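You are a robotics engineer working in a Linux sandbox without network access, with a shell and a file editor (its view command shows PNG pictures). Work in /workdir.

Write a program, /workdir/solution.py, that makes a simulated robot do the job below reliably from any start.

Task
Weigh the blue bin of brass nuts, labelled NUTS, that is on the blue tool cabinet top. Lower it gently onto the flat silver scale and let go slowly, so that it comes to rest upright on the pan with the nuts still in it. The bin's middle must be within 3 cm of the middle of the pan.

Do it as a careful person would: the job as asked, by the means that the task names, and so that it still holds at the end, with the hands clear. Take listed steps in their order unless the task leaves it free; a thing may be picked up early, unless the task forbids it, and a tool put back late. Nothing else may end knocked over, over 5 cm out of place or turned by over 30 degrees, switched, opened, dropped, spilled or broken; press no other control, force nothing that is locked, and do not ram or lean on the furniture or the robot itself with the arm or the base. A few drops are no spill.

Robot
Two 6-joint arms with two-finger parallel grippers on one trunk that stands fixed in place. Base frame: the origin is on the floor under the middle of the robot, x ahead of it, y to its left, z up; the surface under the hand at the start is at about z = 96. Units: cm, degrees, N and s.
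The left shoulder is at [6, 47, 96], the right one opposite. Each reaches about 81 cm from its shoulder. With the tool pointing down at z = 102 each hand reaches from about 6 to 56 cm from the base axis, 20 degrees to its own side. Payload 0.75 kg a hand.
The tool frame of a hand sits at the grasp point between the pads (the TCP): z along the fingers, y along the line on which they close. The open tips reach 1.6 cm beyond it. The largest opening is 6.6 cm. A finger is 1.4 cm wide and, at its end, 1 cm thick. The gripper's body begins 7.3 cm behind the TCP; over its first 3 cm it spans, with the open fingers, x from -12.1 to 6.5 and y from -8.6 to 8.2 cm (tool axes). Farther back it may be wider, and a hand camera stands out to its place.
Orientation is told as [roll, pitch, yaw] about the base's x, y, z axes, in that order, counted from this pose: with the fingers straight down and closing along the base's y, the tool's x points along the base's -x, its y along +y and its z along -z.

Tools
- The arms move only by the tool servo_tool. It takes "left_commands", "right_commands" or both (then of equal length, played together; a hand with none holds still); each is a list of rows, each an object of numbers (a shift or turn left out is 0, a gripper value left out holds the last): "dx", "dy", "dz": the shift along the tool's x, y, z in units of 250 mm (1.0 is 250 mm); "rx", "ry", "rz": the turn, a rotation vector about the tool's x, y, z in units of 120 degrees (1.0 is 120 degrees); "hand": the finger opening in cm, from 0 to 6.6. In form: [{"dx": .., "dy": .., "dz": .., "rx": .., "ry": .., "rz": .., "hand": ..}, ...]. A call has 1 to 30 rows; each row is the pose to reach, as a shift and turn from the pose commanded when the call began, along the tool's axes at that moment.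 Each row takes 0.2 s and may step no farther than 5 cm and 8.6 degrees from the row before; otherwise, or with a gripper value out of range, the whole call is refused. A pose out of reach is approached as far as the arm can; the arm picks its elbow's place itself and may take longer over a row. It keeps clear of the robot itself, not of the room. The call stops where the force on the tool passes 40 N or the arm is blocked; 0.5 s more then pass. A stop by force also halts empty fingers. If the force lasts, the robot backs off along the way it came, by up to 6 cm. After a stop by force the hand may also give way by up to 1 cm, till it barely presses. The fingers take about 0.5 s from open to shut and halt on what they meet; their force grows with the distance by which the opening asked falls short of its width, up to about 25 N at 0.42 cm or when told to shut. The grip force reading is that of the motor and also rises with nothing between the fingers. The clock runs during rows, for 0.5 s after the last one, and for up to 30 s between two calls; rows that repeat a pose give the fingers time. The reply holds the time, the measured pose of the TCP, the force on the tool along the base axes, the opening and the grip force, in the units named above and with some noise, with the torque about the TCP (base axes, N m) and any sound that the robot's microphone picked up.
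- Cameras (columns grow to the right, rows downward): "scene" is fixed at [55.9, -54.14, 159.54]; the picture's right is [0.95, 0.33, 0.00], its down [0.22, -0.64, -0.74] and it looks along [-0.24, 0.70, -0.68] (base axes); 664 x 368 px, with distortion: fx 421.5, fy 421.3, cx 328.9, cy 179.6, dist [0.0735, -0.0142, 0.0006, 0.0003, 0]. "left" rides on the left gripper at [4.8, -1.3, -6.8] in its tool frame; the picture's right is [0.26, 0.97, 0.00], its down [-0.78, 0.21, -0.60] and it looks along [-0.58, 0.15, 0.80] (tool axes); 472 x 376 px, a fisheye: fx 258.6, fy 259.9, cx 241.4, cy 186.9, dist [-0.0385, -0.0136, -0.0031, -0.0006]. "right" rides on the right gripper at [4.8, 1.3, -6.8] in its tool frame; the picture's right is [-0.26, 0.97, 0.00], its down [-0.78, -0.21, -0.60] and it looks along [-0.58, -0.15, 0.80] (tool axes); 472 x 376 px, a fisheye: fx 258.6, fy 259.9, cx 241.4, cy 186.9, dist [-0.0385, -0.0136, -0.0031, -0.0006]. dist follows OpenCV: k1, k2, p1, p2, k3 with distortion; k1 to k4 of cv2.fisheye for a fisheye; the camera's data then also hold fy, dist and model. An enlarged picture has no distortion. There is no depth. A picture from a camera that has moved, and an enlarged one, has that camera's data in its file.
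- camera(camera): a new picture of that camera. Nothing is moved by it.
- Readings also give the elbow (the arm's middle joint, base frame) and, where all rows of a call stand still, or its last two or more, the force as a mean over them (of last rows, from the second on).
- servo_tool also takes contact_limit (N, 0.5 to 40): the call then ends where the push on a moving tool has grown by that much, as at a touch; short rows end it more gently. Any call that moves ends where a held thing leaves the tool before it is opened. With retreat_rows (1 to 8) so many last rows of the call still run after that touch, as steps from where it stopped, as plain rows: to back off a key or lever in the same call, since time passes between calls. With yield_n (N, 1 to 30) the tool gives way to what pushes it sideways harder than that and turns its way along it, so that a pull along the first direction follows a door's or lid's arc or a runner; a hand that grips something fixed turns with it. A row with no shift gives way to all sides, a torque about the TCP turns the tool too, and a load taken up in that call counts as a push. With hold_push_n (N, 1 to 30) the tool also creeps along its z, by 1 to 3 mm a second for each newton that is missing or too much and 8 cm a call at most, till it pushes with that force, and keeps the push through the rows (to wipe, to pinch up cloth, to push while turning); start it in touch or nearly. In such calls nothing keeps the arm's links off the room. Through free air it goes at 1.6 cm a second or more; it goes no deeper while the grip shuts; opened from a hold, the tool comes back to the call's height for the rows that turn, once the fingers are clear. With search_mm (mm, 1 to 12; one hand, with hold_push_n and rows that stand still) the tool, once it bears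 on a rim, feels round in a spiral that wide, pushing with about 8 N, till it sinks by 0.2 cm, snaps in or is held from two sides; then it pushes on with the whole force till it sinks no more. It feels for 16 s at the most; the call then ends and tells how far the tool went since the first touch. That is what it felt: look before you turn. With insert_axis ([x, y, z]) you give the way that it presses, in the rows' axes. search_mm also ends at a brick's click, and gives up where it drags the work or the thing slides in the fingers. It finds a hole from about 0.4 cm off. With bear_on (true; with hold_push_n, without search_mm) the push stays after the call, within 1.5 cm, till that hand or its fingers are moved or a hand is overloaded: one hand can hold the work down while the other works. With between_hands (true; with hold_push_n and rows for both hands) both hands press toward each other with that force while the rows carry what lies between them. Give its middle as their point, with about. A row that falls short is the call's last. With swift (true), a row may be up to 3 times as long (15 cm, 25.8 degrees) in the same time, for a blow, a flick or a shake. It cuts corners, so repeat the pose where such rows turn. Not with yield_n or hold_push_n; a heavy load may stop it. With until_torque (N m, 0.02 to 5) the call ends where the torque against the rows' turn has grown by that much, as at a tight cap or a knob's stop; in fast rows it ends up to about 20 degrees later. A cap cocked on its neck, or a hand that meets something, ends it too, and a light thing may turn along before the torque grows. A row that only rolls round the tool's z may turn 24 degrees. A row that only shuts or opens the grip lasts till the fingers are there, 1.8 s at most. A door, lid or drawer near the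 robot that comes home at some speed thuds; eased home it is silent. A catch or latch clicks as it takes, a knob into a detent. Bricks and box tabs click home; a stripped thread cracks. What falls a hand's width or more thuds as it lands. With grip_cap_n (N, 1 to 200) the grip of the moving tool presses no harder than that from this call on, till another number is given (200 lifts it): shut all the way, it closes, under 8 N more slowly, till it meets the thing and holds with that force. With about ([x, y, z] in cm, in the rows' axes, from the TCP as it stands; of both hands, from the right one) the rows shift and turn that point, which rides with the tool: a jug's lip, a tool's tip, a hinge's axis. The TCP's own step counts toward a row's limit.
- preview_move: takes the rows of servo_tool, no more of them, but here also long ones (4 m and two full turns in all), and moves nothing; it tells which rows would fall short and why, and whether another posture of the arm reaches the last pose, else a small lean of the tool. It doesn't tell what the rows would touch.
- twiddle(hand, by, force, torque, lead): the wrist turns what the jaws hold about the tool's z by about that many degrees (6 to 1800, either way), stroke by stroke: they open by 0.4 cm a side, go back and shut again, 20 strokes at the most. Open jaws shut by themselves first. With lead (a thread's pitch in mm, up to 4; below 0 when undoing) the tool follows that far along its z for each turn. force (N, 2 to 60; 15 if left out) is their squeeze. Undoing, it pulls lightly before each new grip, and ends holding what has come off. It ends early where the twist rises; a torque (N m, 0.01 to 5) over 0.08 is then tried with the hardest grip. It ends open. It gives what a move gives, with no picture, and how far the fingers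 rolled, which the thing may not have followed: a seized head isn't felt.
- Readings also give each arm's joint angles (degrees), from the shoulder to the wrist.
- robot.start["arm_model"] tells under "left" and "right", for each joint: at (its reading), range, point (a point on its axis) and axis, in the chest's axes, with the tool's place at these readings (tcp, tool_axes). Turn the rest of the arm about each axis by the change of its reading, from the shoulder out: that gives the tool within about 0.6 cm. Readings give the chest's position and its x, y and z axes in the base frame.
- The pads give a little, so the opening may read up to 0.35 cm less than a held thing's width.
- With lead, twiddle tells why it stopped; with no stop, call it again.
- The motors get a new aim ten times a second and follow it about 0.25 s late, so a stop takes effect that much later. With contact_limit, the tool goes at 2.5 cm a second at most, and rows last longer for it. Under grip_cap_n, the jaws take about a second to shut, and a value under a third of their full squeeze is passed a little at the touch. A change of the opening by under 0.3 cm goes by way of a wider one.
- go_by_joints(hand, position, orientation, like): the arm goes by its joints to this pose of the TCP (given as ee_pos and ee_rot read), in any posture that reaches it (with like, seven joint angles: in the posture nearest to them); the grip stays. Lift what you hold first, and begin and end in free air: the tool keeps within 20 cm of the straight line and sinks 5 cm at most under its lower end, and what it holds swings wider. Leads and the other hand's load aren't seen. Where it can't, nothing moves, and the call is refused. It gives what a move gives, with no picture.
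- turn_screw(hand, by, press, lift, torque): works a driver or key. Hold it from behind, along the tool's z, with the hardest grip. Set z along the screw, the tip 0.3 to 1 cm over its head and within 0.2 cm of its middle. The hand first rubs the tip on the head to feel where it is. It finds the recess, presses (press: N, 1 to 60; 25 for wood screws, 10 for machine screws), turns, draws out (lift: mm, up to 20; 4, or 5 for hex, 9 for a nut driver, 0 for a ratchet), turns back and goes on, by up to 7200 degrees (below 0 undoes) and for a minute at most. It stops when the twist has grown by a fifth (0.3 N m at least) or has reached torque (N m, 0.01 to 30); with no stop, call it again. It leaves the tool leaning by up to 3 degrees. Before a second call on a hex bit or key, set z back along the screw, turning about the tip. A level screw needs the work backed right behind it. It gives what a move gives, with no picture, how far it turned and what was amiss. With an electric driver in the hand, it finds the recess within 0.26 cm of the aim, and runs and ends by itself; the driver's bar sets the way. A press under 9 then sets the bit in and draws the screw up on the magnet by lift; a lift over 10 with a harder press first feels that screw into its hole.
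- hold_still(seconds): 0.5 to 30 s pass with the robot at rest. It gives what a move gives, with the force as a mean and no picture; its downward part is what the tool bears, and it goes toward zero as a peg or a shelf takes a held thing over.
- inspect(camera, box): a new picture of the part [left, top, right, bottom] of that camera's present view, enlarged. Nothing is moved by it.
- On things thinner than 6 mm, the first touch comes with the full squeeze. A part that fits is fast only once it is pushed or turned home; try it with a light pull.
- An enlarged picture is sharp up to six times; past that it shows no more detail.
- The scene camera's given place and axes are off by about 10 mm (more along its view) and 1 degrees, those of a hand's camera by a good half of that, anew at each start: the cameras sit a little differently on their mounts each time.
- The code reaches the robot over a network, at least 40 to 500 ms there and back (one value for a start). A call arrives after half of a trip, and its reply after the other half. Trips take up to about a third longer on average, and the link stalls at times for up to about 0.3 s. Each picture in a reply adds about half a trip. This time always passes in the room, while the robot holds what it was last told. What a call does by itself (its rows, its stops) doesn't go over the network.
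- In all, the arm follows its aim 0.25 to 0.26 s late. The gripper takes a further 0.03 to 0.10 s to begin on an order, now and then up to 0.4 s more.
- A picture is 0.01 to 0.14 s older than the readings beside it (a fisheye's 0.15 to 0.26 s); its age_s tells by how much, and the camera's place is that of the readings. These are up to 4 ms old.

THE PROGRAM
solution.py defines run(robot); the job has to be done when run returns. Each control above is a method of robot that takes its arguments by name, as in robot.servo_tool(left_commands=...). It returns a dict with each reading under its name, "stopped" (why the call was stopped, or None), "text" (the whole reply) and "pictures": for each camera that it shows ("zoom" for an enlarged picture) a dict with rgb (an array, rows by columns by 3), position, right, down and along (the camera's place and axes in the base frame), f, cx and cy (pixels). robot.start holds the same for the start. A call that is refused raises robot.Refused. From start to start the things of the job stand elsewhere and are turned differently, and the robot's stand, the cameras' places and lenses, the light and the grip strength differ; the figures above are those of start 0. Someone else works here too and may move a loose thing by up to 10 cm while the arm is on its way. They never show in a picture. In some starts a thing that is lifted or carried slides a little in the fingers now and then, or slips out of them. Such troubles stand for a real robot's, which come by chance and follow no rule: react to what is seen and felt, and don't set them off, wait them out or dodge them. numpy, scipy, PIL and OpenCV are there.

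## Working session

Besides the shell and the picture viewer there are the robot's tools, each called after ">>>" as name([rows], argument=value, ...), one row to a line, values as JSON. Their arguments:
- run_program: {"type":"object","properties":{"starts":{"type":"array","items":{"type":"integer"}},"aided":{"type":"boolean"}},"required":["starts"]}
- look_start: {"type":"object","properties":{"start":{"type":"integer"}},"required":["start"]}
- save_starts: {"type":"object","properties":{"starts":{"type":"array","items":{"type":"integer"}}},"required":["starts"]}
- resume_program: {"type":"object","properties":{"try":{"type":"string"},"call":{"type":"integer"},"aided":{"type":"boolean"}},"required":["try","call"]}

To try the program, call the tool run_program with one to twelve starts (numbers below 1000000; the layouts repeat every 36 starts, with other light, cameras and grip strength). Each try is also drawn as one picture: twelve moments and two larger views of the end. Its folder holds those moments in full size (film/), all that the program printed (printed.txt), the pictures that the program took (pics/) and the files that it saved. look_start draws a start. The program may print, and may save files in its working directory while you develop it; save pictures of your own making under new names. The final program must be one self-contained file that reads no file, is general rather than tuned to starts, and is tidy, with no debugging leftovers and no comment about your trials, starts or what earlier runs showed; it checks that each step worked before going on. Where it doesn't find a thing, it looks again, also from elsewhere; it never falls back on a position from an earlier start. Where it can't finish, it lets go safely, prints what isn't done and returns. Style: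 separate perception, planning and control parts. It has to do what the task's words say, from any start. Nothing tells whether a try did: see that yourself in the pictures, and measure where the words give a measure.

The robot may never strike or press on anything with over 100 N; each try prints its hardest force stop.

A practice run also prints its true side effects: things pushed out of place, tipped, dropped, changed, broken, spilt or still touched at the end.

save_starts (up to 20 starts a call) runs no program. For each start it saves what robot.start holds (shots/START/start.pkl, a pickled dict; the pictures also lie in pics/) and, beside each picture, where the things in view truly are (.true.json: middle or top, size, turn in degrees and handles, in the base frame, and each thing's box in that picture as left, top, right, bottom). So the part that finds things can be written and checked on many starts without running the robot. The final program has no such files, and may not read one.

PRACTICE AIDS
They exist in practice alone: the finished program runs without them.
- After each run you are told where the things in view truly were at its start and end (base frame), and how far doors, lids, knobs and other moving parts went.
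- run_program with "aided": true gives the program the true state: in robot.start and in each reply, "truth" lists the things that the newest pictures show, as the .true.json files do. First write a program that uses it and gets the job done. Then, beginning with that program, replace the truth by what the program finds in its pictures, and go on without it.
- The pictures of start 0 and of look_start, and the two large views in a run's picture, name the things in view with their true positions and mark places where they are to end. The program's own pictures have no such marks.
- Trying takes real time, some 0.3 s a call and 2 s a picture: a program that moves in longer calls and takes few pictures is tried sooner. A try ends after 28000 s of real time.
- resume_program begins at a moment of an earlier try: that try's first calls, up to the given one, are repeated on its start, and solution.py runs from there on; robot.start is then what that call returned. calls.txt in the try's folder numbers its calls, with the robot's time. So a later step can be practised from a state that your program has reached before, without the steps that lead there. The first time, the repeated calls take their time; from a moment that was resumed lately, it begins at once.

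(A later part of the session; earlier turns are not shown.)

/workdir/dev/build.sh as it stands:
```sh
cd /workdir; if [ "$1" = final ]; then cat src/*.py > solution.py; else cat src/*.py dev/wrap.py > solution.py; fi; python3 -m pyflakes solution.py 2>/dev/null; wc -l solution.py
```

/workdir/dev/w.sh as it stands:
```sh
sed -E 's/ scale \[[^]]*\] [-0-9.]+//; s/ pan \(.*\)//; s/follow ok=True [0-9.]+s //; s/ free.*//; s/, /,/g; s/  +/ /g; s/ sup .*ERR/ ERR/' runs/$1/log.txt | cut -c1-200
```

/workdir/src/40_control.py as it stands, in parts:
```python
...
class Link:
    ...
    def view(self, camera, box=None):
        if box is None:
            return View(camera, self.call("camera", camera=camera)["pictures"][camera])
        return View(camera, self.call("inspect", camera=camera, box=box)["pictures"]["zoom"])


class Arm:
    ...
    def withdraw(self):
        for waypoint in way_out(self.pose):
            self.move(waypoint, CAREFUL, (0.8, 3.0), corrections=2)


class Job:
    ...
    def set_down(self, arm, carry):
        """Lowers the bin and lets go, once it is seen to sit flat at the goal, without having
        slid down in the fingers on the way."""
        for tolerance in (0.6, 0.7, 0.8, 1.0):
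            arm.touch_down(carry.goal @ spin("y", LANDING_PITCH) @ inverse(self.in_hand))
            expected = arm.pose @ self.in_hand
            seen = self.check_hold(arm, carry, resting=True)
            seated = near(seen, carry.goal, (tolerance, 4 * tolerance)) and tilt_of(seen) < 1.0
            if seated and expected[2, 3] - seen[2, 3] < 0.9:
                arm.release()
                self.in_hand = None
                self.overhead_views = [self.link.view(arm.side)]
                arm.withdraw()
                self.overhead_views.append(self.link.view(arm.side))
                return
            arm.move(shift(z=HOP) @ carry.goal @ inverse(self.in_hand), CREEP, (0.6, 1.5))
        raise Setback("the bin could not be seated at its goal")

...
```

```bash
cd /workdir && cat dev/wrap.py; cat runs/021_start10/printed.txt; cat runs/021_start2/printed.txt; cat runs/021_start222/printed.txt
```

```text
# ---- development logging (not part of the final program)
import pickle, time, traceback
np.set_printoptions(suppress=True, linewidth=220, precision=2)
LOG, REC, T0 = [], [], time.time()
def _thing(r, name):
    for t in r.get('truth', []):
        if t['name'] == name: return t
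def _fmt(p):
    return '%s %s' % (p[:3, 3].round(2), Rotation.from_matrix(p[:3, :3]).as_euler('xyz', degrees=True).round(1))
TRUTH = {}
def _truth():
    b, p = TRUTH.get('blue parts bin'), TRUTH.get('kitchen scale pan')
    return (b and (b['centre'], round(b['yaw'] + 90), b['tilt'], b['foot_top_z'][0])), (p and (p['top'], round(p['yaw'] + 90)))
_call = Link.call
def call(self, control, **kw):
    r = _call(self, control, **kw)
    for t in r.get('truth', []): TRUTH[t['name']] = t
    if control == 'servo_tool':
        k = list(kw)[0].split('_')[0]
        ex = [l for l in r['text'].split('\n') if not l.startswith(('left', 'right', 'chest', 'time'))]
        LOG.append(f"  {r['time']} {k[0]} n{len(kw[k + '_commands'])} {r[k + '_ee_pos']} {r[k + '_ee_rot']} w {r[k + '_width']} {r[k + '_finger_force']} T {_truth()[0]} {ex or ''}")
    return r
Link.call = call
_play = Arm.play
def play(self, aims, openings):
    _play(self, aims, openings); LOG[-1] += f' lag {difference(self.aim, self.pose).round(1)} F {self.reading("force")} d {stretch(self.side, self.pose):.1f}'
Arm.play = play
_vi = View.__init__
def vi(self, camera, picture):
    _vi(self, camera, picture); self.picture = picture
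View.__init__ = vi
FREE = []
_settled = settled
def settled(pose):
    FREE.append(' free ' + _fmt(pose)); return _settled(pose)
def _spy(name):
    f = getattr(Tracker, name)
    def g(self, views, *a):
        t = time.process_time(); ok = f(self, views, *a)
        if name == 'survey' and ok: views = list(self.calibrated.values())
        REC.append(dict(kind=name, pics=[(v.camera, v.picture) for v in views], poses=[v.pose for v in views], args=a, ok=ok, truth=dict(TRUTH), bin=self.bin and self.bin.pose, scale=self.scale and self.scale.pose))
        line = f"#{len(REC) - 1} {name} ok={ok} {time.process_time() - t:.1f}s"
        if self.bin:
            rel = inverse(self.scale.pose) @ self.bin.pose
            line += f" bin {_fmt(self.bin.pose)} scale {self.scale.pose[:2, 3].round(2)} {yaw_of(self.scale.pose):.1f} sup {np.array([self.bin.support([v]) for v in views])} {np.array([self.scale.support([v]) for v in views])}"
            b, p = _truth()
            if b and p:
                tr = transform(inverse(level_pose(*p[0], p[1])), b[0])
                line += f" ERR {(transform(rel, [0, 0, 4.4]) - tr).round(2)} {yaw_of(rel) - b[1] + p[1]:.1f} {tilt_of(rel) - b[2]:.1f} pan {p}"
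        LOG.append(line + FREE.pop() if FREE else line); FREE.clear()
        return ok
    setattr(Tracker, name, g)
_spy('survey'); _spy('follow')
def _mark(cls, name):
    f = getattr(cls, name)
    def g(self, *a, **k):
        LOG.append(f'== {name}' + (f' {a[1].side} tilt {tilt_of(a[1].grip @ DOWN):.0f} goal {_fmt(a[1].goal)}' if name == 'grasp' else ''))
        try: return f(self, *a, **k)
        except Setback as e:
            LOG.append(f'!! {name}: {e}'); raise
    setattr(cls, name, g)
for n in ('survey', 'grasp', 'convey', 'set_down', 'let_go'): _mark(Job, n)
for n in ('touch_down', 'release', 'withdraw', 'pinch'): _mark(Arm, n)
_nuts = shows_nuts
def shows_nuts(pose, views):
    floor = transform(pose, grid(np.arange(-10, 10.1, 0.5), np.arange(-6, 6.1, 0.5), (1.2,)))
    LOG.append('NUTS ' + str([int(np.sum(v.sample('brass', floor) > 0.15)) for v in views])); return _nuts(pose, views)
_run = run
def run(robot):
    for t in robot.start.get('truth', []): TRUTH[t['name']] = t
    try: _run(robot)
    finally:
        open('log.txt', 'w').write('\n'.join(LOG) + f'\nreal {time.time() - T0:.0f}s\n')
        pickle.dump(REC, open('rec.pkl', 'wb'))
Setback: the bin has slid too far in the fingers.
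The bin stands on the pan with its nuts, and the hands are clear.
The bin stands on the pan with its nuts, and the hands are clear.
The bin stands on the pan with its nuts, and the hands are clear.
```

```bash
cd /workdir && sh dev/w.sh 021_start222 | cut -c1-190 | grep -v '^#' | head -90; grep -n "stop" runs/021_start222/log.txt | cut -c1-400
```

```text
== survey
 10.7 r n29 [32.59,-36.5,126.63] [1.6,-20.0,89.8] w 6.59 0.1 T ([39.4,15.9,100.4],0,0,96.0) lag [ 0.3 0.4 0. -0.8 0.5 0.3] F [-2.3,0.9,-1.0] d 56.5
 16.1 l n24 [12.35,24.06,136.05] [-1.2,-47.0,-60.6] w 6.59 0.1 T ([39.4,15.9,100.4],0,0,96.0) lag [ 0.5 0.2 0.3 -0.5 0.4 0. ] F [3.3,-3.8,-2.7] d 54.6
== grasp right tilt 45 goal [ 42.43 -16.12 97.8 ] [ 0. 0. -14.9]
 25.3 r n25 [28.35,11.33,109.81] [0.3,-44.0,89.9] w 6.59 0.1 T ([39.4,15.9,100.4],0,0,96.0) lag [-0. 0.3 -0.3 0.1 -0. 0. ] F [-11.9,-24.4,-10.6] d 57.2
 27.7 r n5 [28.21,12.38,108.9] [-0.4,-44.5,90.3] w 6.59 0.0 T ([39.4,15.9,100.4],0,0,96.0) lag [ 0. 0.3 -0.5 -0.1 0.4 -0. ] F [-4.1,-12.9,-1.6] d 57.3
 29.3 r n5 [28.32,13.42,107.35] [0.0,-44.3,89.7] w 6.59 0.0 T ([39.4,15.9,100.4],0,0,96.0) lag [-0.1 0.2 -0.2 0.3 0.2 0.1] F [-10.5,-23.7,-7.4] d 57.5
 30.8 r n5 [28.18,14.48,106.22] [0.0,-44.4,89.9] w 6.59 0.1 T ([39.4,15.9,100.4],0,0,96.0) lag [-0.1 0.3 -0.2 0.6 0.2 -0.1] F [-11.1,-26.0,-7.9] d 57.8
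 32.2 r n4 [28.04,15.44,105.54] [-0.3,-45.6,89.7] w 6.59 0.1 T ([39.4,15.9,100.4],0,0,96.0) lag [-0.1 0. -0.3 -0. 0.4 0. ] F [4.1,5.9,5.9] d 57.9
 34.6 r n5 [27.92,15.33,104.2] [0.1,-45.3,89.3] w 6.59 0.0 T ([39.4,15.9,100.4],0,0,96.0) lag [-0.1 -0.4 2.3 2.2 -0.8 0.2] F [14.2,31.7,6.3] d 57.3
 36.1 r n5 [27.96,15.26,102.9] [-0.4,-45.5,90.3] w 6.59 0.0 T ([39.4,15.9,100.4],0,0,96.0) lag [ 0. -0.5 2. 1.8 -0.5 -0.2] F [12.3,28.0,6.1] d 56.7
 37.3 r n3 [28.06,15.17,102.53] [-0.3,-45.1,89.8] w 6.59 0.0 T ([39.4,15.9,100.4],0,0,96.0) lag [ 0.1 -0.2 0.2 0.3 0.4 -0.2] F [4.7,10.6,4.5] d 56.7
== pinch
 43.3 r n20 [28.25,14.99,102.29] [-0.9,-44.8,90.9] w 0.41 22.4 T ([39.8,16.4,100.4],4,0,96.0) lag [-0.1 -0.1 0.5 0.6 0.8 -0.9] F [-3.3,-5.7,0.0] d 56.6
== convey
 45.7 r n5 [27.9,15.18,103.4] [-2.8,-44.4,89.8] w 0.26 18.6 T ([39.6,15.3,100.9],-3,3,96.0) lag [-0.2 -0.3 2.9 2.6 -0.1 -0.3] F [0.1,-0.8,-11.0] d 56.8
 47.3 r n5 [27.53,15.32,104.37] [-2.6,-44.1,87.7] w 0.26 18.4 T ([39.1,14.8,101.6],-6,4,96.3) lag [-0.1 -0.3 3.5 3.2 -1.6 0.4] F [0.5,-1.7,-12.7] d 57.2
 48.6 r n4 [27.5,15.38,105.1] [-4.8,-44.6,89.4] w 0.26 18.9 T ([39.2,14.9,102.7],-6,3,97.7) lag [-0.2 -0.3 3.9 3.5 -1.8 0.7] F [1.2,1.3,-11.1] d 57.2
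 50.9 r n5 [27.26,15.53,107.56] [-7.3,-44.1,95.6] w 0.26 18.2 T ([39.0,15.9,105.5],-1,1,100.8) lag [ 0.2 0.1 0.4 0.8 -0.9 0.5] F [-14.0,-31.5,-14.6] d 58.5
 52.3 r n4 [27.33,15.6,106.79] [-7.6,-43.3,96.5] w 0.26 18.8 T ([39.1,16.1,104.8],-1,1,100.1) lag [ 0.3 0. 0. 0.3 -0.7 0.2] F [-1.4,-1.9,0.4] d 58.5
 54.4 r n5 [27.55,14.95,106.39] [-6.4,-42.4,94.8] w 0.26 18.7 T ([39.3,15.2,104.2],-1,2,99.3) ['stops so far: 1,the hardest at 40 N','stopped in row 4 (right hand): the force on the tool pas
 56.0 r n5 [27.56,13.59,106.38] [-7.0,-42.8,94.9] w 0.26 18.0 T ([39.3,13.8,104.2],-2,2,99.4) ['stops so far: 1,the hardest at 40 N'] lag [-0. -0.7 2.8 2.1 -1.1 -0.2] F [13.9,34.0,5.9] d 56.
 57.1 r n3 [27.67,13.0,106.59] [-7.3,-42.9,94.7] w 0.26 18.8 T ([39.4,13.2,104.4],-2,2,99.7) ['stops so far: 1,the hardest at 40 N'] lag [ 0.1 -0.7 2.7 2. -1.2 -0.2] F [13.8,32.7,3.7] d 56.5
 59.4 r n5 [27.95,11.43,106.6] [-7.7,-43.0,94.1] w 0.26 18.5 T ([39.7,11.4,104.5],-3,1,99.8) ['stops so far: 1,the hardest at 40 N'] lag [ 0.1 -0.7 2.6 1.9 -1. -0.1] F [13.0,29.4,4.7] d 55.2
 60.7 r n4 [28.14,10.43,106.52] [-7.2,-42.8,93.5] w 0.26 18.4 T ([39.9,10.4,104.4],-3,2,99.6) ['stops so far: 1,the hardest at 40 N'] lag [ 0. -0.6 2.5 2. -1.3 -0.3] F [11.8,28.6,3.6] d 54.5
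 63.0 r n5 [28.18,8.92,106.72] [-7.6,-43.0,92.8] w 0.26 18.7 T ([39.9,8.7,104.6],-4,1,99.9) ['stops so far: 1,the hardest at 40 N'] lag [ 0.1 -0.7 2.3 1.8 -1.2 -0.3] F [12.4,25.7,3.6] d 53.2
 64.3 r n4 [28.36,7.87,106.6] [-7.8,-42.9,92.5] w 0.26 18.7 T ([40.1,7.6,104.5],-5,1,99.8) ['stops so far: 1,the hardest at 40 N'] lag [ 0.1 -0.7 2.3 1.7 -1. -0.4] F [12.4,24.7,2.5] d 52.4
 66.7 r n5 [28.59,6.26,106.71] [-7.5,-43.0,91.3] w 0.26 18.4 T ([40.3,5.7,104.5],-6,1,99.8) ['stops so far: 1,the hardest at 40 N'] lag [ 0. -0.6 2.1 1.6 -1.2 -0.2] F [12.6,22.8,1.8] d 51.2
 68.0 r n4 [28.7,5.33,106.59] [-7.7,-43.2,91.1] w 0.26 19.0 T ([40.4,4.8,104.4],-6,1,99.8) ['stops so far: 1,the hardest at 40 N'] lag [-0. -0.7 2.1 1.3 -1.1 -0.3] F [10.8,23.2,2.1] d 50.4
 70.5 r n5 [28.83,3.64,106.65] [-7.9,-42.9,90.4] w 0.26 18.5 T ([40.5,2.9,104.5],-7,1,99.9) ['stops so far: 1,the hardest at 40 N'] lag [-0. -0.6 2. 1.6 -1. -0.3] F [10.6,20.8,2.4] d 49.2
 71.9 r n4 [28.92,2.73,106.65] [-7.6,-43.5,89.6] w 0.26 18.5 T ([40.6,1.9,104.5],-7,1,99.8) ['stops so far: 1,the hardest at 40 N'] lag [-0. -0.5 1.9 1.2 -1. -0.3] F [11.3,21.1,1.8] d 48.3
 74.3 r n5 [29.12,1.14,106.73] [-7.7,-43.4,88.8] w 0.26 18.4 T ([40.8,0.1,104.5],-8,1,99.9) ['stops so far: 1,the hardest at 40 N'] lag [-0. -0.5 1.8 1.2 -1.2 -0.2] F [11.2,20.0,1.2] d 47.3
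 75.7 r n4 [29.23,0.1,106.53] [-7.8,-43.5,88.6] w 0.26 19.1 T ([40.9,-0.9,104.3],-9,1,99.7) ['stops so far: 1,the hardest at 40 N'] lag [-0. -0.6 1.7 0.9 -1.5 -0.2] F [10.4,18.8,1.2] d 46.4
 78.0 r n5 [29.51,-1.41,106.63] [-8.8,-43.7,88.4] w 0.26 18.4 T ([41.2,-2.6,104.6],-9,0,100.1) ['stops so far: 1,the hardest at 40 N'] lag [-0.1 -0.6 1.6 0.7 -1. -0.1] F [10.3,17.1,-2.1] d 4
 79.3 r n4 [29.49,-2.58,106.64] [-8.4,-43.6,87.6] w 0.26 18.7 T ([41.1,-3.9,104.5],-10,1,100.0) ['stops so far: 1,the hardest at 40 N'] lag [-0.1 -0.6 1.4 0.5 -0.8 -0. ] F [10.1,17.5,-0.4] d
 81.8 r n5 [29.64,-4.26,106.51] [-8.1,-43.3,86.8] w 0.26 18.0 T ([41.2,-5.7,104.3],-10,1,99.7) ['stops so far: 1,the hardest at 40 N'] lag [-0.1 -0.5 1.5 0.7 -1.1 -0.2] F [11.7,15.4,0.2] d 4
 83.1 r n4 [29.82,-5.06,106.53] [-8.1,-43.8,86.1] w 0.26 18.7 T ([41.4,-6.6,104.4],-11,1,99.8) ['stops so far: 1,the hardest at 40 N'] lag [-0.1 -0.5 1.4 0.5 -1.3 -0.2] F [11.6,17.7,0.8] d 4
 85.4 r n5 [30.01,-6.57,106.59] [-8.8,-43.5,86.0] w 0.26 18.3 T ([41.6,-8.2,104.5],-12,0,100.1) ['stops so far: 1,the hardest at 40 N'] lag [-0.1 -0.6 1.3 0.6 -1. -0.3] F [11.7,14.7,-0.4] d 
 86.8 r n4 [30.1,-7.74,106.47] [-8.3,-43.7,84.7] w 0.26 19.1 T ([41.6,-9.5,104.3],-13,1,99.8) ['stops so far: 1,the hardest at 40 N'] lag [-0.1 -0.5 1.3 0.5 -1.3 0. ] F [11.3,15.2,1.8] d 41.
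 89.2 r n5 [30.4,-9.35,106.59] [-8.8,-43.8,84.8] w 0.26 17.8 T ([41.9,-11.2,104.5],-13,0,100.0) ['stops so far: 1,the hardest at 40 N'] lag [-0.2 -0.5 1.2 0.4 -1.1 -0.4] F [10.3,14.8,1.2] d 
 90.6 r n4 [30.33,-10.31,106.46] [-8.9,-43.6,84.1] w 0.26 19.1 T ([41.8,-12.3,104.3],-14,0,99.9) ['stops so far: 1,the hardest at 40 N'] lag [-0.1 -0.4 1.3 0.4 -1. -0.4] F [11.2,13.4,2.4] d 
 92.9 r n5 [30.71,-11.73,106.68] [-8.8,-44.2,82.9] w 0.26 18.5 T ([42.1,-13.9,104.5],-15,0,100.1) ['stops so far: 1,the hardest at 40 N'] lag [-0.2 -0.6 1.1 -0.1 -1.1 -0.1] F [11.7,13.9,-1.5
 94.3 r n4 [30.76,-12.83,106.62] [-8.9,-44.0,82.6] w 0.26 18.5 T ([42.2,-15.1,104.5],-15,0,100.0) ['stops so far: 1,the hardest at 40 N'] lag [-0.3 -0.5 1. -0.5 -1. 0. ] F [10.6,14.1,-0.1] d
== set_down
== touch_down
 96.6 r n5 [30.65,-13.0,106.4] [-8.5,-43.7,82.5] w 0.26 18.9 T ([42.1,-15.2,104.2],-15,0,99.7) ['stops so far: 1,the hardest at 40 N'] lag [-0.1 -0.4 0.8 -0.2 -0.9 -0.1] F [9.7,10.9,1.7] d 3
 98.2 r n5 [30.8,-12.97,106.45] [-8.7,-44.4,82.8] w 0.26 18.4 T ([42.2,-15.1,104.3],-15,1,99.8) ['stops so far: 1,the hardest at 40 N'] lag [-0.2 -0.3 0.4 -0.8 -0.4 -0.2] F [4.0,7.0,0.3] d 3
 99.8 r n5 [30.72,-13.05,106.2] [-8.5,-44.4,82.7] w 0.26 18.7 T ([42.2,-15.1,104.0],-15,1,99.5) ['stops so far: 1,the hardest at 40 N'] lag [-0.1 -0.2 0.2 -0.8 -0.6 -0.3] F [6.5,6.4,3.5] d 3
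 101.3 r n5 [30.81,-13.03,106.12] [-8.7,-44.6,82.7] w 0.26 19.1 T ([42.2,-15.2,104.0],-15,1,99.4) ['stops so far: 1,the hardest at 40 N'] lag [-0.2 -0.1 -0.1 -1.2 -0.1 -0.2] F [1.5,-0.2,1.3]
 102.9 r n5 [30.81,-13.0,105.82] [-8.8,-44.9,82.4] w 0.26 18.6 T ([42.2,-15.2,103.7],-15,1,99.1) ['stops so far: 1,the hardest at 40 N'] lag [-0.2 -0.2 -0.2 -1.5 0. 0.1] F [1.7,0.7,5.0] d 37
 104.5 r n5 [30.74,-12.95,105.6] [-8.9,-44.5,82.6] w 0.26 18.6 T ([42.1,-15.1,103.5],-15,1,99.0) ['stops so far: 1,the hardest at 40 N'] lag [-0.1 -0.1 -0.4 -1.6 0.5 0.1] F [0.2,-2.8,3.2] d 
 106.1 r n5 [30.71,-12.88,105.18] [-8.3,-44.0,82.3] w 0.26 19.0 T ([42.1,-15.1,103.0],-15,1,98.4) ['stops so far: 1,the hardest at 40 N'] lag [-0. -0.1 -0.3 -1.4 0.4 0.1] F [0.3,-0.8,2.0] d 
 107.7 r n5 [30.73,-12.76,104.87] [-7.6,-44.0,82.1] w 0.26 18.8 T ([42.1,-14.9,102.6],-15,1,98.0) ['stops so far: 1,the hardest at 40 N'] lag [ 0. -0.2 -0.4 -1.5 0.1 -0.1] F [-1.3,0.7,3.6] d
 109.2 r n5 [30.77,-12.8,104.48] [-7.9,-44.0,82.5] w 0.26 18.9 T ([42.2,-14.8,102.3],-14,0,97.8) ['stops so far: 1,the hardest at 40 N'] lag [ 0. -0.2 -0.4 -1.6 0.3 -0.4] F [-0.3,1.5,6.4] d 
 110.8 r n5 [30.88,-12.72,104.3] [-8.3,-44.2,82.8] w 0.27 18.8 T ([42.3,-14.7,102.2],-14,0,97.8) ['stops so far: 1,the hardest at 40 N'] lag [-0.1 -0.3 -0.7 -1.8 0.7 -0.7] F [0.1,0.1,8.5] d 
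 112.4 r n5 [31.01,-12.64,104.3] [-8.7,-44.5,82.4] w 0.29 18.6 T ([42.4,-14.8,102.2],-15,0,97.8) ['stops so far: 1,the hardest at 40 N'] lag [-0.2 -0.4 -1.1 -2.2 1.3 -0.2] F [5.8,2.3,13.1] d
 114.0 r n5 [31.04,-12.6,104.3] [-8.7,-45.0,82.3] w 0.29 18.4 T ([42.4,-14.8,102.2],-15,0,97.8) ['stops so far: 1,the hardest at 40 N'] lag [-0.3 -0.4 -1.5 -2.7 1.3 -0.1] F [4.4,2.4,16.3] d 
 115.6 r n5 [31.06,-12.58,104.28] [-9.0,-45.5,82.5] w 0.29 19.0 T ([42.4,-14.8,102.2],-15,0,97.8) ['stops so far: 1,the hardest at 40 N'] lag [-0.3 -0.5 -1.8 -3.2 1.6 -0.1] F [4.3,2.7,20.2] 
 117.4 r n6 [31.04,-12.59,104.29] [-8.6,-45.5,82.0] w 0.29 18.6 T ([42.4,-14.8,102.2],-15,0,97.8) ['stops so far: 1,the hardest at 40 N'] lag [-0.3 -0.5 -1.3 -3.2 1.3 0.1] F [-0.8,-0.7,4.7] 
== release
 124.8 r n26 [30.84,-12.81,103.59] [-8.6,-44.0,82.7] w 6.58 0.0 T ([42.4,-15.0,102.2],-14,0,97.8) ['stops so far: 1,the hardest at 40 N'] lag [-0.1 -0.2 -0.6 -1.7 1.1 -0.6] F [0.0,0.1,5.7] d
== withdraw
 126.5 r n5 [30.7,-12.91,104.56] [-7.8,-43.4,82.0] w 6.58 0.1 T ([42.4,-15.0,102.2],-14,0,97.8) ['stops so far: 1,the hardest at 40 N'] lag [-0.1 -0.3 1.2 -0.1 -0.6 -0.5] F [2.0,1.2,-9.3] d 
 128.1 r n5 [30.76,-12.86,106.24] [-8.5,-43.7,82.9] w 6.58 0.1 T ([42.4,-15.0,102.2],-14,0,97.8) ['stops so far: 1,the hardest at 40 N'] lag [-0. -0.3 1.1 0.1 -0.6 -0.8] F [1.2,1.1,-10.4] d 
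 129.7 r n5 [30.57,-13.78,107.46] [-8.8,-44.0,82.9] w 6.58 0.2 T ([42.4,-15.0,102.2],-14,0,97.8) ['stops so far: 1,the hardest at 40 N'] lag [-0.2 -0.4 1.2 0. -0.4 -0.6] F [2.2,3.0,-7.8] d 3
 131.3 r n5 [30.13,-14.9,108.76] [-8.9,-44.1,82.9] w 6.58 0.1 T ([42.4,-15.0,102.2],-14,0,97.8) ['stops so far: 1,the hardest at 40 N'] lag [-0.1 -0.3 1. -0.1 -0.3 -0.6] F [1.8,3.7,-8.2] d 3
 132.9 r n5 [29.65,-16.06,110.02] [-8.8,-44.1,82.8] w 6.58 0.1 T ([42.4,-15.0,102.2],-14,0,97.8) ['stops so far: 1,the hardest at 40 N'] lag [-0.1 -0.2 1.1 0.1 -0.4 -0.6] F [2.2,3.2,-8.2] d 
== survey
 136.3 r n14 [33.15,-35.79,125.78] [-1.3,-20.1,90.5] w 6.58 0.1 T ([42.4,-15.0,102.2],-14,0,97.8) ['stops so far: 1,the hardest at 40 N'] lag [ 0. 0.2 0.3 -2. 0.6 -0.4] F [-13.0,-0.3,-19.5] 
NUTS [0,39,0,31,7]
real 358s
28:  54.4 r n5 [27.55, 14.95, 106.39] [-6.4, -42.4, 94.8] w 0.26 18.7 T ([39.3, 15.2, 104.2], -1, 2, 99.3) ['stops so far: 1, the hardest at 40 N', 'stopped in row 4 (right hand): the force on the tool passed its limit at 40 N (the readings are from after the stop); the commanded pose is now the measured one']
29:  56.0 r n5 [27.56, 13.59, 106.38] [-7.0, -42.8, 94.9] w 0.26 18.0 T ([39.3, 13.8, 104.2], -2, 2, 99.4) ['stops so far: 1, the hardest at 40 N'] lag [-0.  -0.7  2.8  2.1 -1.1 -0.2] F [13.9, 34.0, 5.9] d 56.9
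30:  57.1 r n3 [27.67, 13.0, 106.59] [-7.3, -42.9, 94.7] w 0.26 18.8 T ([39.4, 13.2, 104.4], -2, 2, 99.7) ['stops so far: 1, the hardest at 40 N'] lag [ 0.1 -0.7  2.7  2.  -1.2 -0.2] F [13.8, 32.7, 3.7] d 56.5
32:  59.4 r n5 [27.95, 11.43, 106.6] [-7.7, -43.0, 94.1] w 0.26 18.5 T ([39.7, 11.4, 104.5], -3, 1, 99.8) ['stops so far: 1, the hardest at 40 N'] lag [ 0.1 -0.7  2.6  1.9 -1.  -0.1] F [13.0, 29.4, 4.7] d 55.2
33:  60.7 r n4 [28.14, 10.43, 106.52] [-7.2, -42.8, 93.5] w 0.26 18.4 T ([39.9, 10.4, 104.4], -3, 2, 99.6) ['stops so far: 1, the hardest at 40 N'] lag [ 0.  -0.6  2.5  2.  -1.3 -0.3] F [11.8, 28.6, 3.6] d 54.5
35:  63.0 r n5 [28.18, 8.92, 106.72] [-7.6, -43.0, 92.8] w 0.26 18.7 T ([39.9, 8.7, 104.6], -4, 1, 99.9) ['stops so far: 1, the hardest at 40 N'] lag [ 0.1 -0.7  2.3  1.8 -1.2 -0.3] F [12.4, 25.7, 3.6] d 53.2
36:  64.3 r n4 [28.36, 7.87, 106.6] [-7.8, -42.9, 92.5] w 0.26 18.7 T ([40.1, 7.6, 104.5], -5, 1, 99.8) ['stops so far: 1, the hardest at 40 N'] lag [ 0.1 -0.7  2.3  1.7 -1.  -0.4] F [12.4, 24.7, 2.5] d 52.4
38:  66.7 r n5 [28.59, 6.26, 106.71] [-7.5, -43.0, 91.3] w 0.26 18.4 T ([40.3, 5.7, 104.5], -6, 1, 99.8) ['stops so far: 1, the hardest at 40 N'] lag [ 0.  -0.6  2.1  1.6 -1.2 -0.2] F [12.6, 22.8, 1.8] d 51.2
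39:  68.0 r n4 [28.7, 5.33, 106.59] [-7.7, -43.2, 91.1] w 0.26 19.0 T ([40.4, 4.8, 104.4], -6, 1, 99.8) ['stops so far: 1, the hardest at 40 N'] lag [-0.  -0.7  2.1  1.3 -1.1 -0.3] F [10.8, 23.2, 2.1] d 50.4
41:  70.5 r n5 [28.83, 3.64, 106.65] [-7.9, -42.9, 90.4] w 0.26 18.5 T ([40.5, 2.9, 104.5], -7, 1, 99.9) ['stops so far: 1, the hardest at 40 N'] lag [-0.  -0.6  2.   1.6 -1.  -0.3] F [10.6, 20.8, 2.4] d 49.2
42:  71.9 r n4 [28.92, 2.73, 106.65] [-7.6, -43.5, 89.6] w 0.26 18.5 T ([40.6, 1.9, 104.5], -7, 1, 99.8) ['stops so far: 1, the hardest at 40 N'] lag [-0.  -0.5  1.9  1.2 -1.  -0.3] F [11.3, 21.1, 1.8] d 48.3
44:  74.3 r n5 [29.12, 1.14, 106.73] [-7.7, -43.4, 88.8] w 0.26 18.4 T ([40.8, 0.1, 104.5], -8, 1, 99.9) ['stops so far: 1, the hardest at 40 N'] lag [-0.  -0.5  1.8  1.2 -1.2 -0.2] F [11.2, 20.0, 1.2] d 47.3
45:  75.7 r n4 [29.23, 0.1, 106.53] [-7.8, -43.5, 88.6] w 0.26 19.1 T ([40.9, -0.9, 104.3], -9, 1, 99.7) ['stops so far: 1, the hardest at 40 N'] lag [-0.  -0.6  1.7  0.9 -1.5 -0.2] F [10.4, 18.8, 1.2] d 46.4
47:  78.0 r n5 [29.51, -1.41, 106.63] [-8.8, -43.7, 88.4] w 0.26 18.4 T ([41.2, -2.6, 104.6], -9, 0, 100.1) ['stops so far: 1, the hardest at 40 N'] lag [-0.1 -0.6  1.6  0.7 -1.  -0.1] F [10.3, 17.1, -2.1] d 45.3
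48:  79.3 r n4 [29.49, -2.58, 106.64] [-8.4, -43.6, 87.6] w 0.26 18.7 T ([41.1, -3.9, 104.5], -10, 1, 100.0) ['stops so far: 1, the hardest at 40 N'] lag [-0.1 -0.6  1.4  0.5 -0.8 -0. ] F [10.1, 17.5, -0.4] d 44.5
50:  81.8 r n5 [29.64, -4.26, 106.51] [-8.1, -43.3, 86.8] w 0.26 18.0 T ([41.2, -5.7, 104.3], -10, 1, 99.7) ['stops so far: 1, the hardest at 40 N'] lag [-0.1 -0.5  1.5  0.7 -1.1 -0.2] F [11.7, 15.4, 0.2] d 43.4
51:  83.1 r n4 [29.82, -5.06, 106.53] [-8.1, -43.8, 86.1] w 0.26 18.7 T ([41.4, -6.6, 104.4], -11, 1, 99.8) ['stops so far: 1, the hardest at 40 N'] lag [-0.1 -0.5  1.4  0.5 -1.3 -0.2] F [11.6, 17.7, 0.8] d 42.8
53:  85.4 r n5 [30.01, -6.57, 106.59] [-8.8, -43.5, 86.0] w 0.26 18.3 T ([41.6, -8.2, 104.5], -12, 0, 100.1) ['stops so far: 1, the hardest at 40 N'] lag [-0.1 -0.6  1.3  0.6 -1.  -0.3] F [11.7, 14.7, -0.4] d 41.9
54:  86.8 r n4 [30.1, -7.74, 106.47] [-8.3, -43.7, 84.7] w 0.26 19.1 T ([41.6, -9.5, 104.3], -13, 1, 99.8) ['stops so far: 1, the hardest at 40 N'] lag [-0.1 -0.5  1.3  0.5 -1.3  0. ] F [11.3, 15.2, 1.8] d 41.0
56:  89.2 r n5 [30.4, -9.35, 106.59] [-8.8, -43.8, 84.8] w 0.26 17.8 T ([41.9, -11.2, 104.5], -13, 0, 100.0) ['stops so far: 1, the hardest at 40 N'] lag [-0.2 -0.5  1.2  0.4 -1.1 -0.4] F [10.3, 14.8, 1.2] d 40.2
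57:  90.6 r n4 [30.33, -10.31, 106.46] [-8.9, -43.6, 84.1] w 0.26 19.1 T ([41.8, -12.3, 104.3], -14, 0, 99.9) ['stops so far: 1, the hardest at 40 N'] lag [-0.1 -0.4  1.3  0.4 -1.  -0.4] F [11.2, 13.4, 2.4] d 39.5
59:  92.9 r n5 [30.71, -11.73, 106.68] [-8.8, -44.2, 82.9] w 0.26 18.5 T ([42.1, -13.9, 104.5], -15, 0, 100.1) ['stops so far: 1, the hardest at 40 N'] lag [-0.2 -0.6  1.1 -0.1 -1.1 -0.1] F [11.7, 13.9, -1.5] d 38.7
60:  94.3 r n4 [30.76, -12.83, 106.62] [-8.9, -44.0, 82.6] w 0.26 18.5 T ([42.2, -15.1, 104.5], -15, 0, 100.0) ['stops so far: 1, the hardest at 40 N'] lag [-0.3 -0.5  1.  -0.5 -1.   0. ] F [10.6, 14.1, -0.1] d 38.1
64:  96.6 r n5 [30.65, -13.0, 106.4] [-8.5, -43.7, 82.5] w 0.26 18.9 T ([42.1, -15.2, 104.2], -15, 0, 99.7) ['stops so far: 1, the hardest at 40 N'] lag [-0.1 -0.4  0.8 -0.2 -0.9 -0.1] F [9.7, 10.9, 1.7] d 38.0
65:  98.2 r n5 [30.8, -12.97, 106.45] [-8.7, -44.4, 82.8] w 0.26 18.4 T ([42.2, -15.1, 104.3], -15, 1, 99.8) ['stops so far: 1, the hardest at 40 N'] lag [-0.2 -0.3  0.4 -0.8 -0.4 -0.2] F [4.0, 7.0, 0.3] d 37.9
66:  99.8 r n5 [30.72, -13.05, 106.2] [-8.5, -44.4, 82.7] w 0.26 18.7 T ([42.2, -15.1, 104.0], -15, 1, 99.5) ['stops so far: 1, the hardest at 40 N'] lag [-0.1 -0.2  0.2 -0.8 -0.6 -0.3] F [6.5, 6.4, 3.5] d 37.7
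67:  101.3 r n5 [30.81, -13.03, 106.12] [-8.7, -44.6, 82.7] w 0.26 19.1 T ([42.2, -15.2, 104.0], -15, 1, 99.4) ['stops so far: 1, the hardest at 40 N'] lag [-0.2 -0.1 -0.1 -1.2 -0.1 -0.2] F [1.5, -0.2, 1.3] d 37.6
68:  102.9 r n5 [30.81, -13.0, 105.82] [-8.8, -44.9, 82.4] w 0.26 18.6 T ([42.2, -15.2, 103.7], -15, 1, 99.1) ['stops so far: 1, the hardest at 40 N'] lag [-0.2 -0.2 -0.2 -1.5  0.   0.1] F [1.7, 0.7, 5.0] d 37.3
69:  104.5 r n5 [30.74, -12.95, 105.6] [-8.9, -44.5, 82.6] w 0.26 18.6 T ([42.1, -15.1, 103.5], -15, 1, 99.0) ['stops so far: 1, the hardest at 40 N'] lag [-0.1 -0.1 -0.4 -1.6  0.5  0.1] F [0.2, -2.8, 3.2] d 37.2
70:  106.1 r n5 [30.71, -12.88, 105.18] [-8.3, -44.0, 82.3] w 0.26 19.0 T ([42.1, -15.1, 103.0], -15, 1, 98.4) ['stops so far: 1, the hardest at 40 N'] lag [-0.  -0.1 -0.3 -1.4  0.4  0.1] F [0.3, -0.8, 2.0] d 37.2
71:  107.7 r n5 [30.73, -12.76, 104.87] [-7.6, -44.0, 82.1] w 0.26 18.8 T ([42.1, -14.9, 102.6], -15, 1, 98.0) ['stops so far: 1, the hardest at 40 N'] lag [ 0.  -0.2 -0.4 -1.5  0.1 -0.1] F [-1.3, 0.7, 3.6] d 37.2
72:  109.2 r n5 [30.77, -12.8, 104.48] [-7.9, -44.0, 82.5] w 0.26 18.9 T ([42.2, -14.8, 102.3], -14, 0, 97.8) ['stops so far: 1, the hardest at 40 N'] lag [ 0.  -0.2 -0.4 -1.6  0.3 -0.4] F [-0.3, 1.5, 6.4] d 36.9
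73:  110.8 r n5 [30.88, -12.72, 104.3] [-8.3, -44.2, 82.8] w 0.27 18.8 T ([42.3, -14.7, 102.2], -14, 0, 97.8) ['stops so far: 1, the hardest at 40 N'] lag [-0.1 -0.3 -0.7 -1.8  0.7 -0.7] F [0.1, 0.1, 8.5] d 36.8
74:  112.4 r n5 [31.01, -12.64, 104.3] [-8.7, -44.5, 82.4] w 0.29 18.6 T ([42.4, -14.8, 102.2], -15, 0, 97.8) ['stops so far: 1, the hardest at 40 N'] lag [-0.2 -0.4 -1.1 -2.2  1.3 -0.2] F [5.8, 2.3, 13.1] d 36.8
75:  114.0 r n5 [31.04, -12.6, 104.3] [-8.7, -45.0, 82.3] w 0.29 18.4 T ([42.4, -14.8, 102.2], -15, 0, 97.8) ['stops so far: 1, the hardest at 40 N'] lag [-0.3 -0.4 -1.5 -2.7  1.3 -0.1] F [4.4, 2.4, 16.3] d 36.6
76:  115.6 r n5 [31.06, -12.58, 104.28] [-9.0, -45.5, 82.5] w 0.29 19.0 T ([42.4, -14.8, 102.2], -15, 0, 97.8) ['stops so far: 1, the hardest at 40 N'] lag [-0.3 -0.5 -1.8 -3.2  1.6 -0.1] F [4.3, 2.7, 20.2] d 36.5
77:  117.4 r n6 [31.04, -12.59, 104.29] [-8.6, -45.5, 82.0] w 0.29 18.6 T ([42.4, -14.8, 102.2], -15, 0, 97.8) ['stops so far: 1, the hardest at 40 N'] lag [-0.3 -0.5 -1.3 -3.2  1.3  0.1] F [-0.8, -0.7, 4.7] d 36.5
80:  124.8 r n26 [30.84, -12.81, 103.59] [-8.6, -44.0, 82.7] w 6.58 0.0 T ([42.4, -15.0, 102.2], -14, 0, 97.8) ['stops so far: 1, the hardest at 40 N'] lag [-0.1 -0.2 -0.6 -1.7  1.1 -0.6] F [0.0, 0.1, 5.7] d 36.3
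82:  126.5 r n5 [30.7, -12.91, 104.56] [-7.8, -43.4, 82.0] w 6.58 0.1 T ([42.4, -15.0, 102.2], -14, 0, 97.8) ['stops so far: 1, the hardest at 40 N'] lag [-0.1 -0.3  1.2 -0.1 -0.6 -0.5] F [2.0, 1.2, -9.3] d 37.0
83:  128.1 r n5 [30.76, -12.86, 106.24] [-8.5, -43.7, 82.9] w 6.58 0.1 T ([42.4, -15.0, 102.2], -14, 0, 97.8) ['stops so far: 1, the hardest at 40 N'] lag [-0.  -0.3  1.1  0.1 -0.6 -0.8] F [1.2, 1.1, -10.4] d 38.0
84:  129.7 r n5 [30.57, -13.78, 107.46] [-8.8, -44.0, 82.9] w 6.58 0.2 T ([42.4, -15.0, 102.2], -14, 0, 97.8) ['stops so far: 1, the hardest at 40 N'] lag [-0.2 -0.4  1.2  0.  -0.4 -0.6] F [2.2, 3.0, -7.8] d 38.1
85:  131.3 r n5 [30.13, -14.9, 108.76] [-8.9, -44.1, 82.9] w 6.58 0.1 T ([42.4, -15.0, 102.2], -14, 0, 97.8) ['stops so far: 1, the hardest at 40 N'] lag [-0.1 -0.3  1.  -0.1 -0.3 -0.6] F [1.8, 3.7, -8.2] d 38.2
86:  132.9 r n5 [29.65, -16.06, 110.02] [-8.8, -44.1, 82.8] w 6.58 0.1 T ([42.4, -15.0, 102.2], -14, 0, 97.8) ['stops so far: 1, the hardest at 40 N'] lag [-0.1 -0.2  1.1  0.1 -0.4 -0.6] F [2.2, 3.2, -8.2] d 38.3
88:  136.3 r n14 [33.15, -35.79, 125.78] [-1.3, -20.1, 90.5] w 6.58 0.1 T ([42.4, -15.0, 102.2], -14, 0, 97.8) ['stops so far: 1, the hardest at 40 N'] lag [ 0.   0.2  0.3 -2.   0.6 -0.4] F [-13.0, -0.3, -19.5] d 55.6
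```

```bash
cd /workdir && python - <<'E'
p='src/40_control.py'
s=open(p).read()
s=s.replace("""                self.overhead_views = [self.link.view(arm.side)]
                arm.withdraw()
                self.overhead_views.append(self.link.view(arm.side))
""","""                arm.withdraw()
                self.overhead_views = [self.link.view(arm.side)]
""")
open(p,'w').write(s)
E
sh dev/build.sh final; awk 'length>100' solution.py; python - <<'E'
import ast,collections,re
s=open('/workdir/solution.py').read()
t=ast.parse(s)
defs=[]
for n in ast.walk(t):
    if isinstance(n,(ast.FunctionDef,ast.ClassDef)): defs.append(n.name)
for n in t.body:
    if isinstance(n,ast.Assign):
        for x in ast.walk(n.targets[0]):
            if isinstance(x,ast.Name): defs.append(x.id)
    if isinstance(n,(ast.Import,ast.ImportFrom)):
        defs+= [a.name for a in n.names]
print([d for d in defs if len(re.findall(r'\b'+d+r'\b',s))<2])
E
cp solution.py old/solution_v4.py; cp -r src old/src_v4; python -c "print([(s,s%36) for s in (326,330,331,337,344,301,304,307,310,313,316,319)])"
```

```text
1079 solution.py
['numpy']
[(326, 2), (330, 6), (331, 7), (337, 13), (344, 20), (301, 13), (304, 16), (307, 19), (310, 22), (313, 25), (316, 28), (319, 31)]
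```

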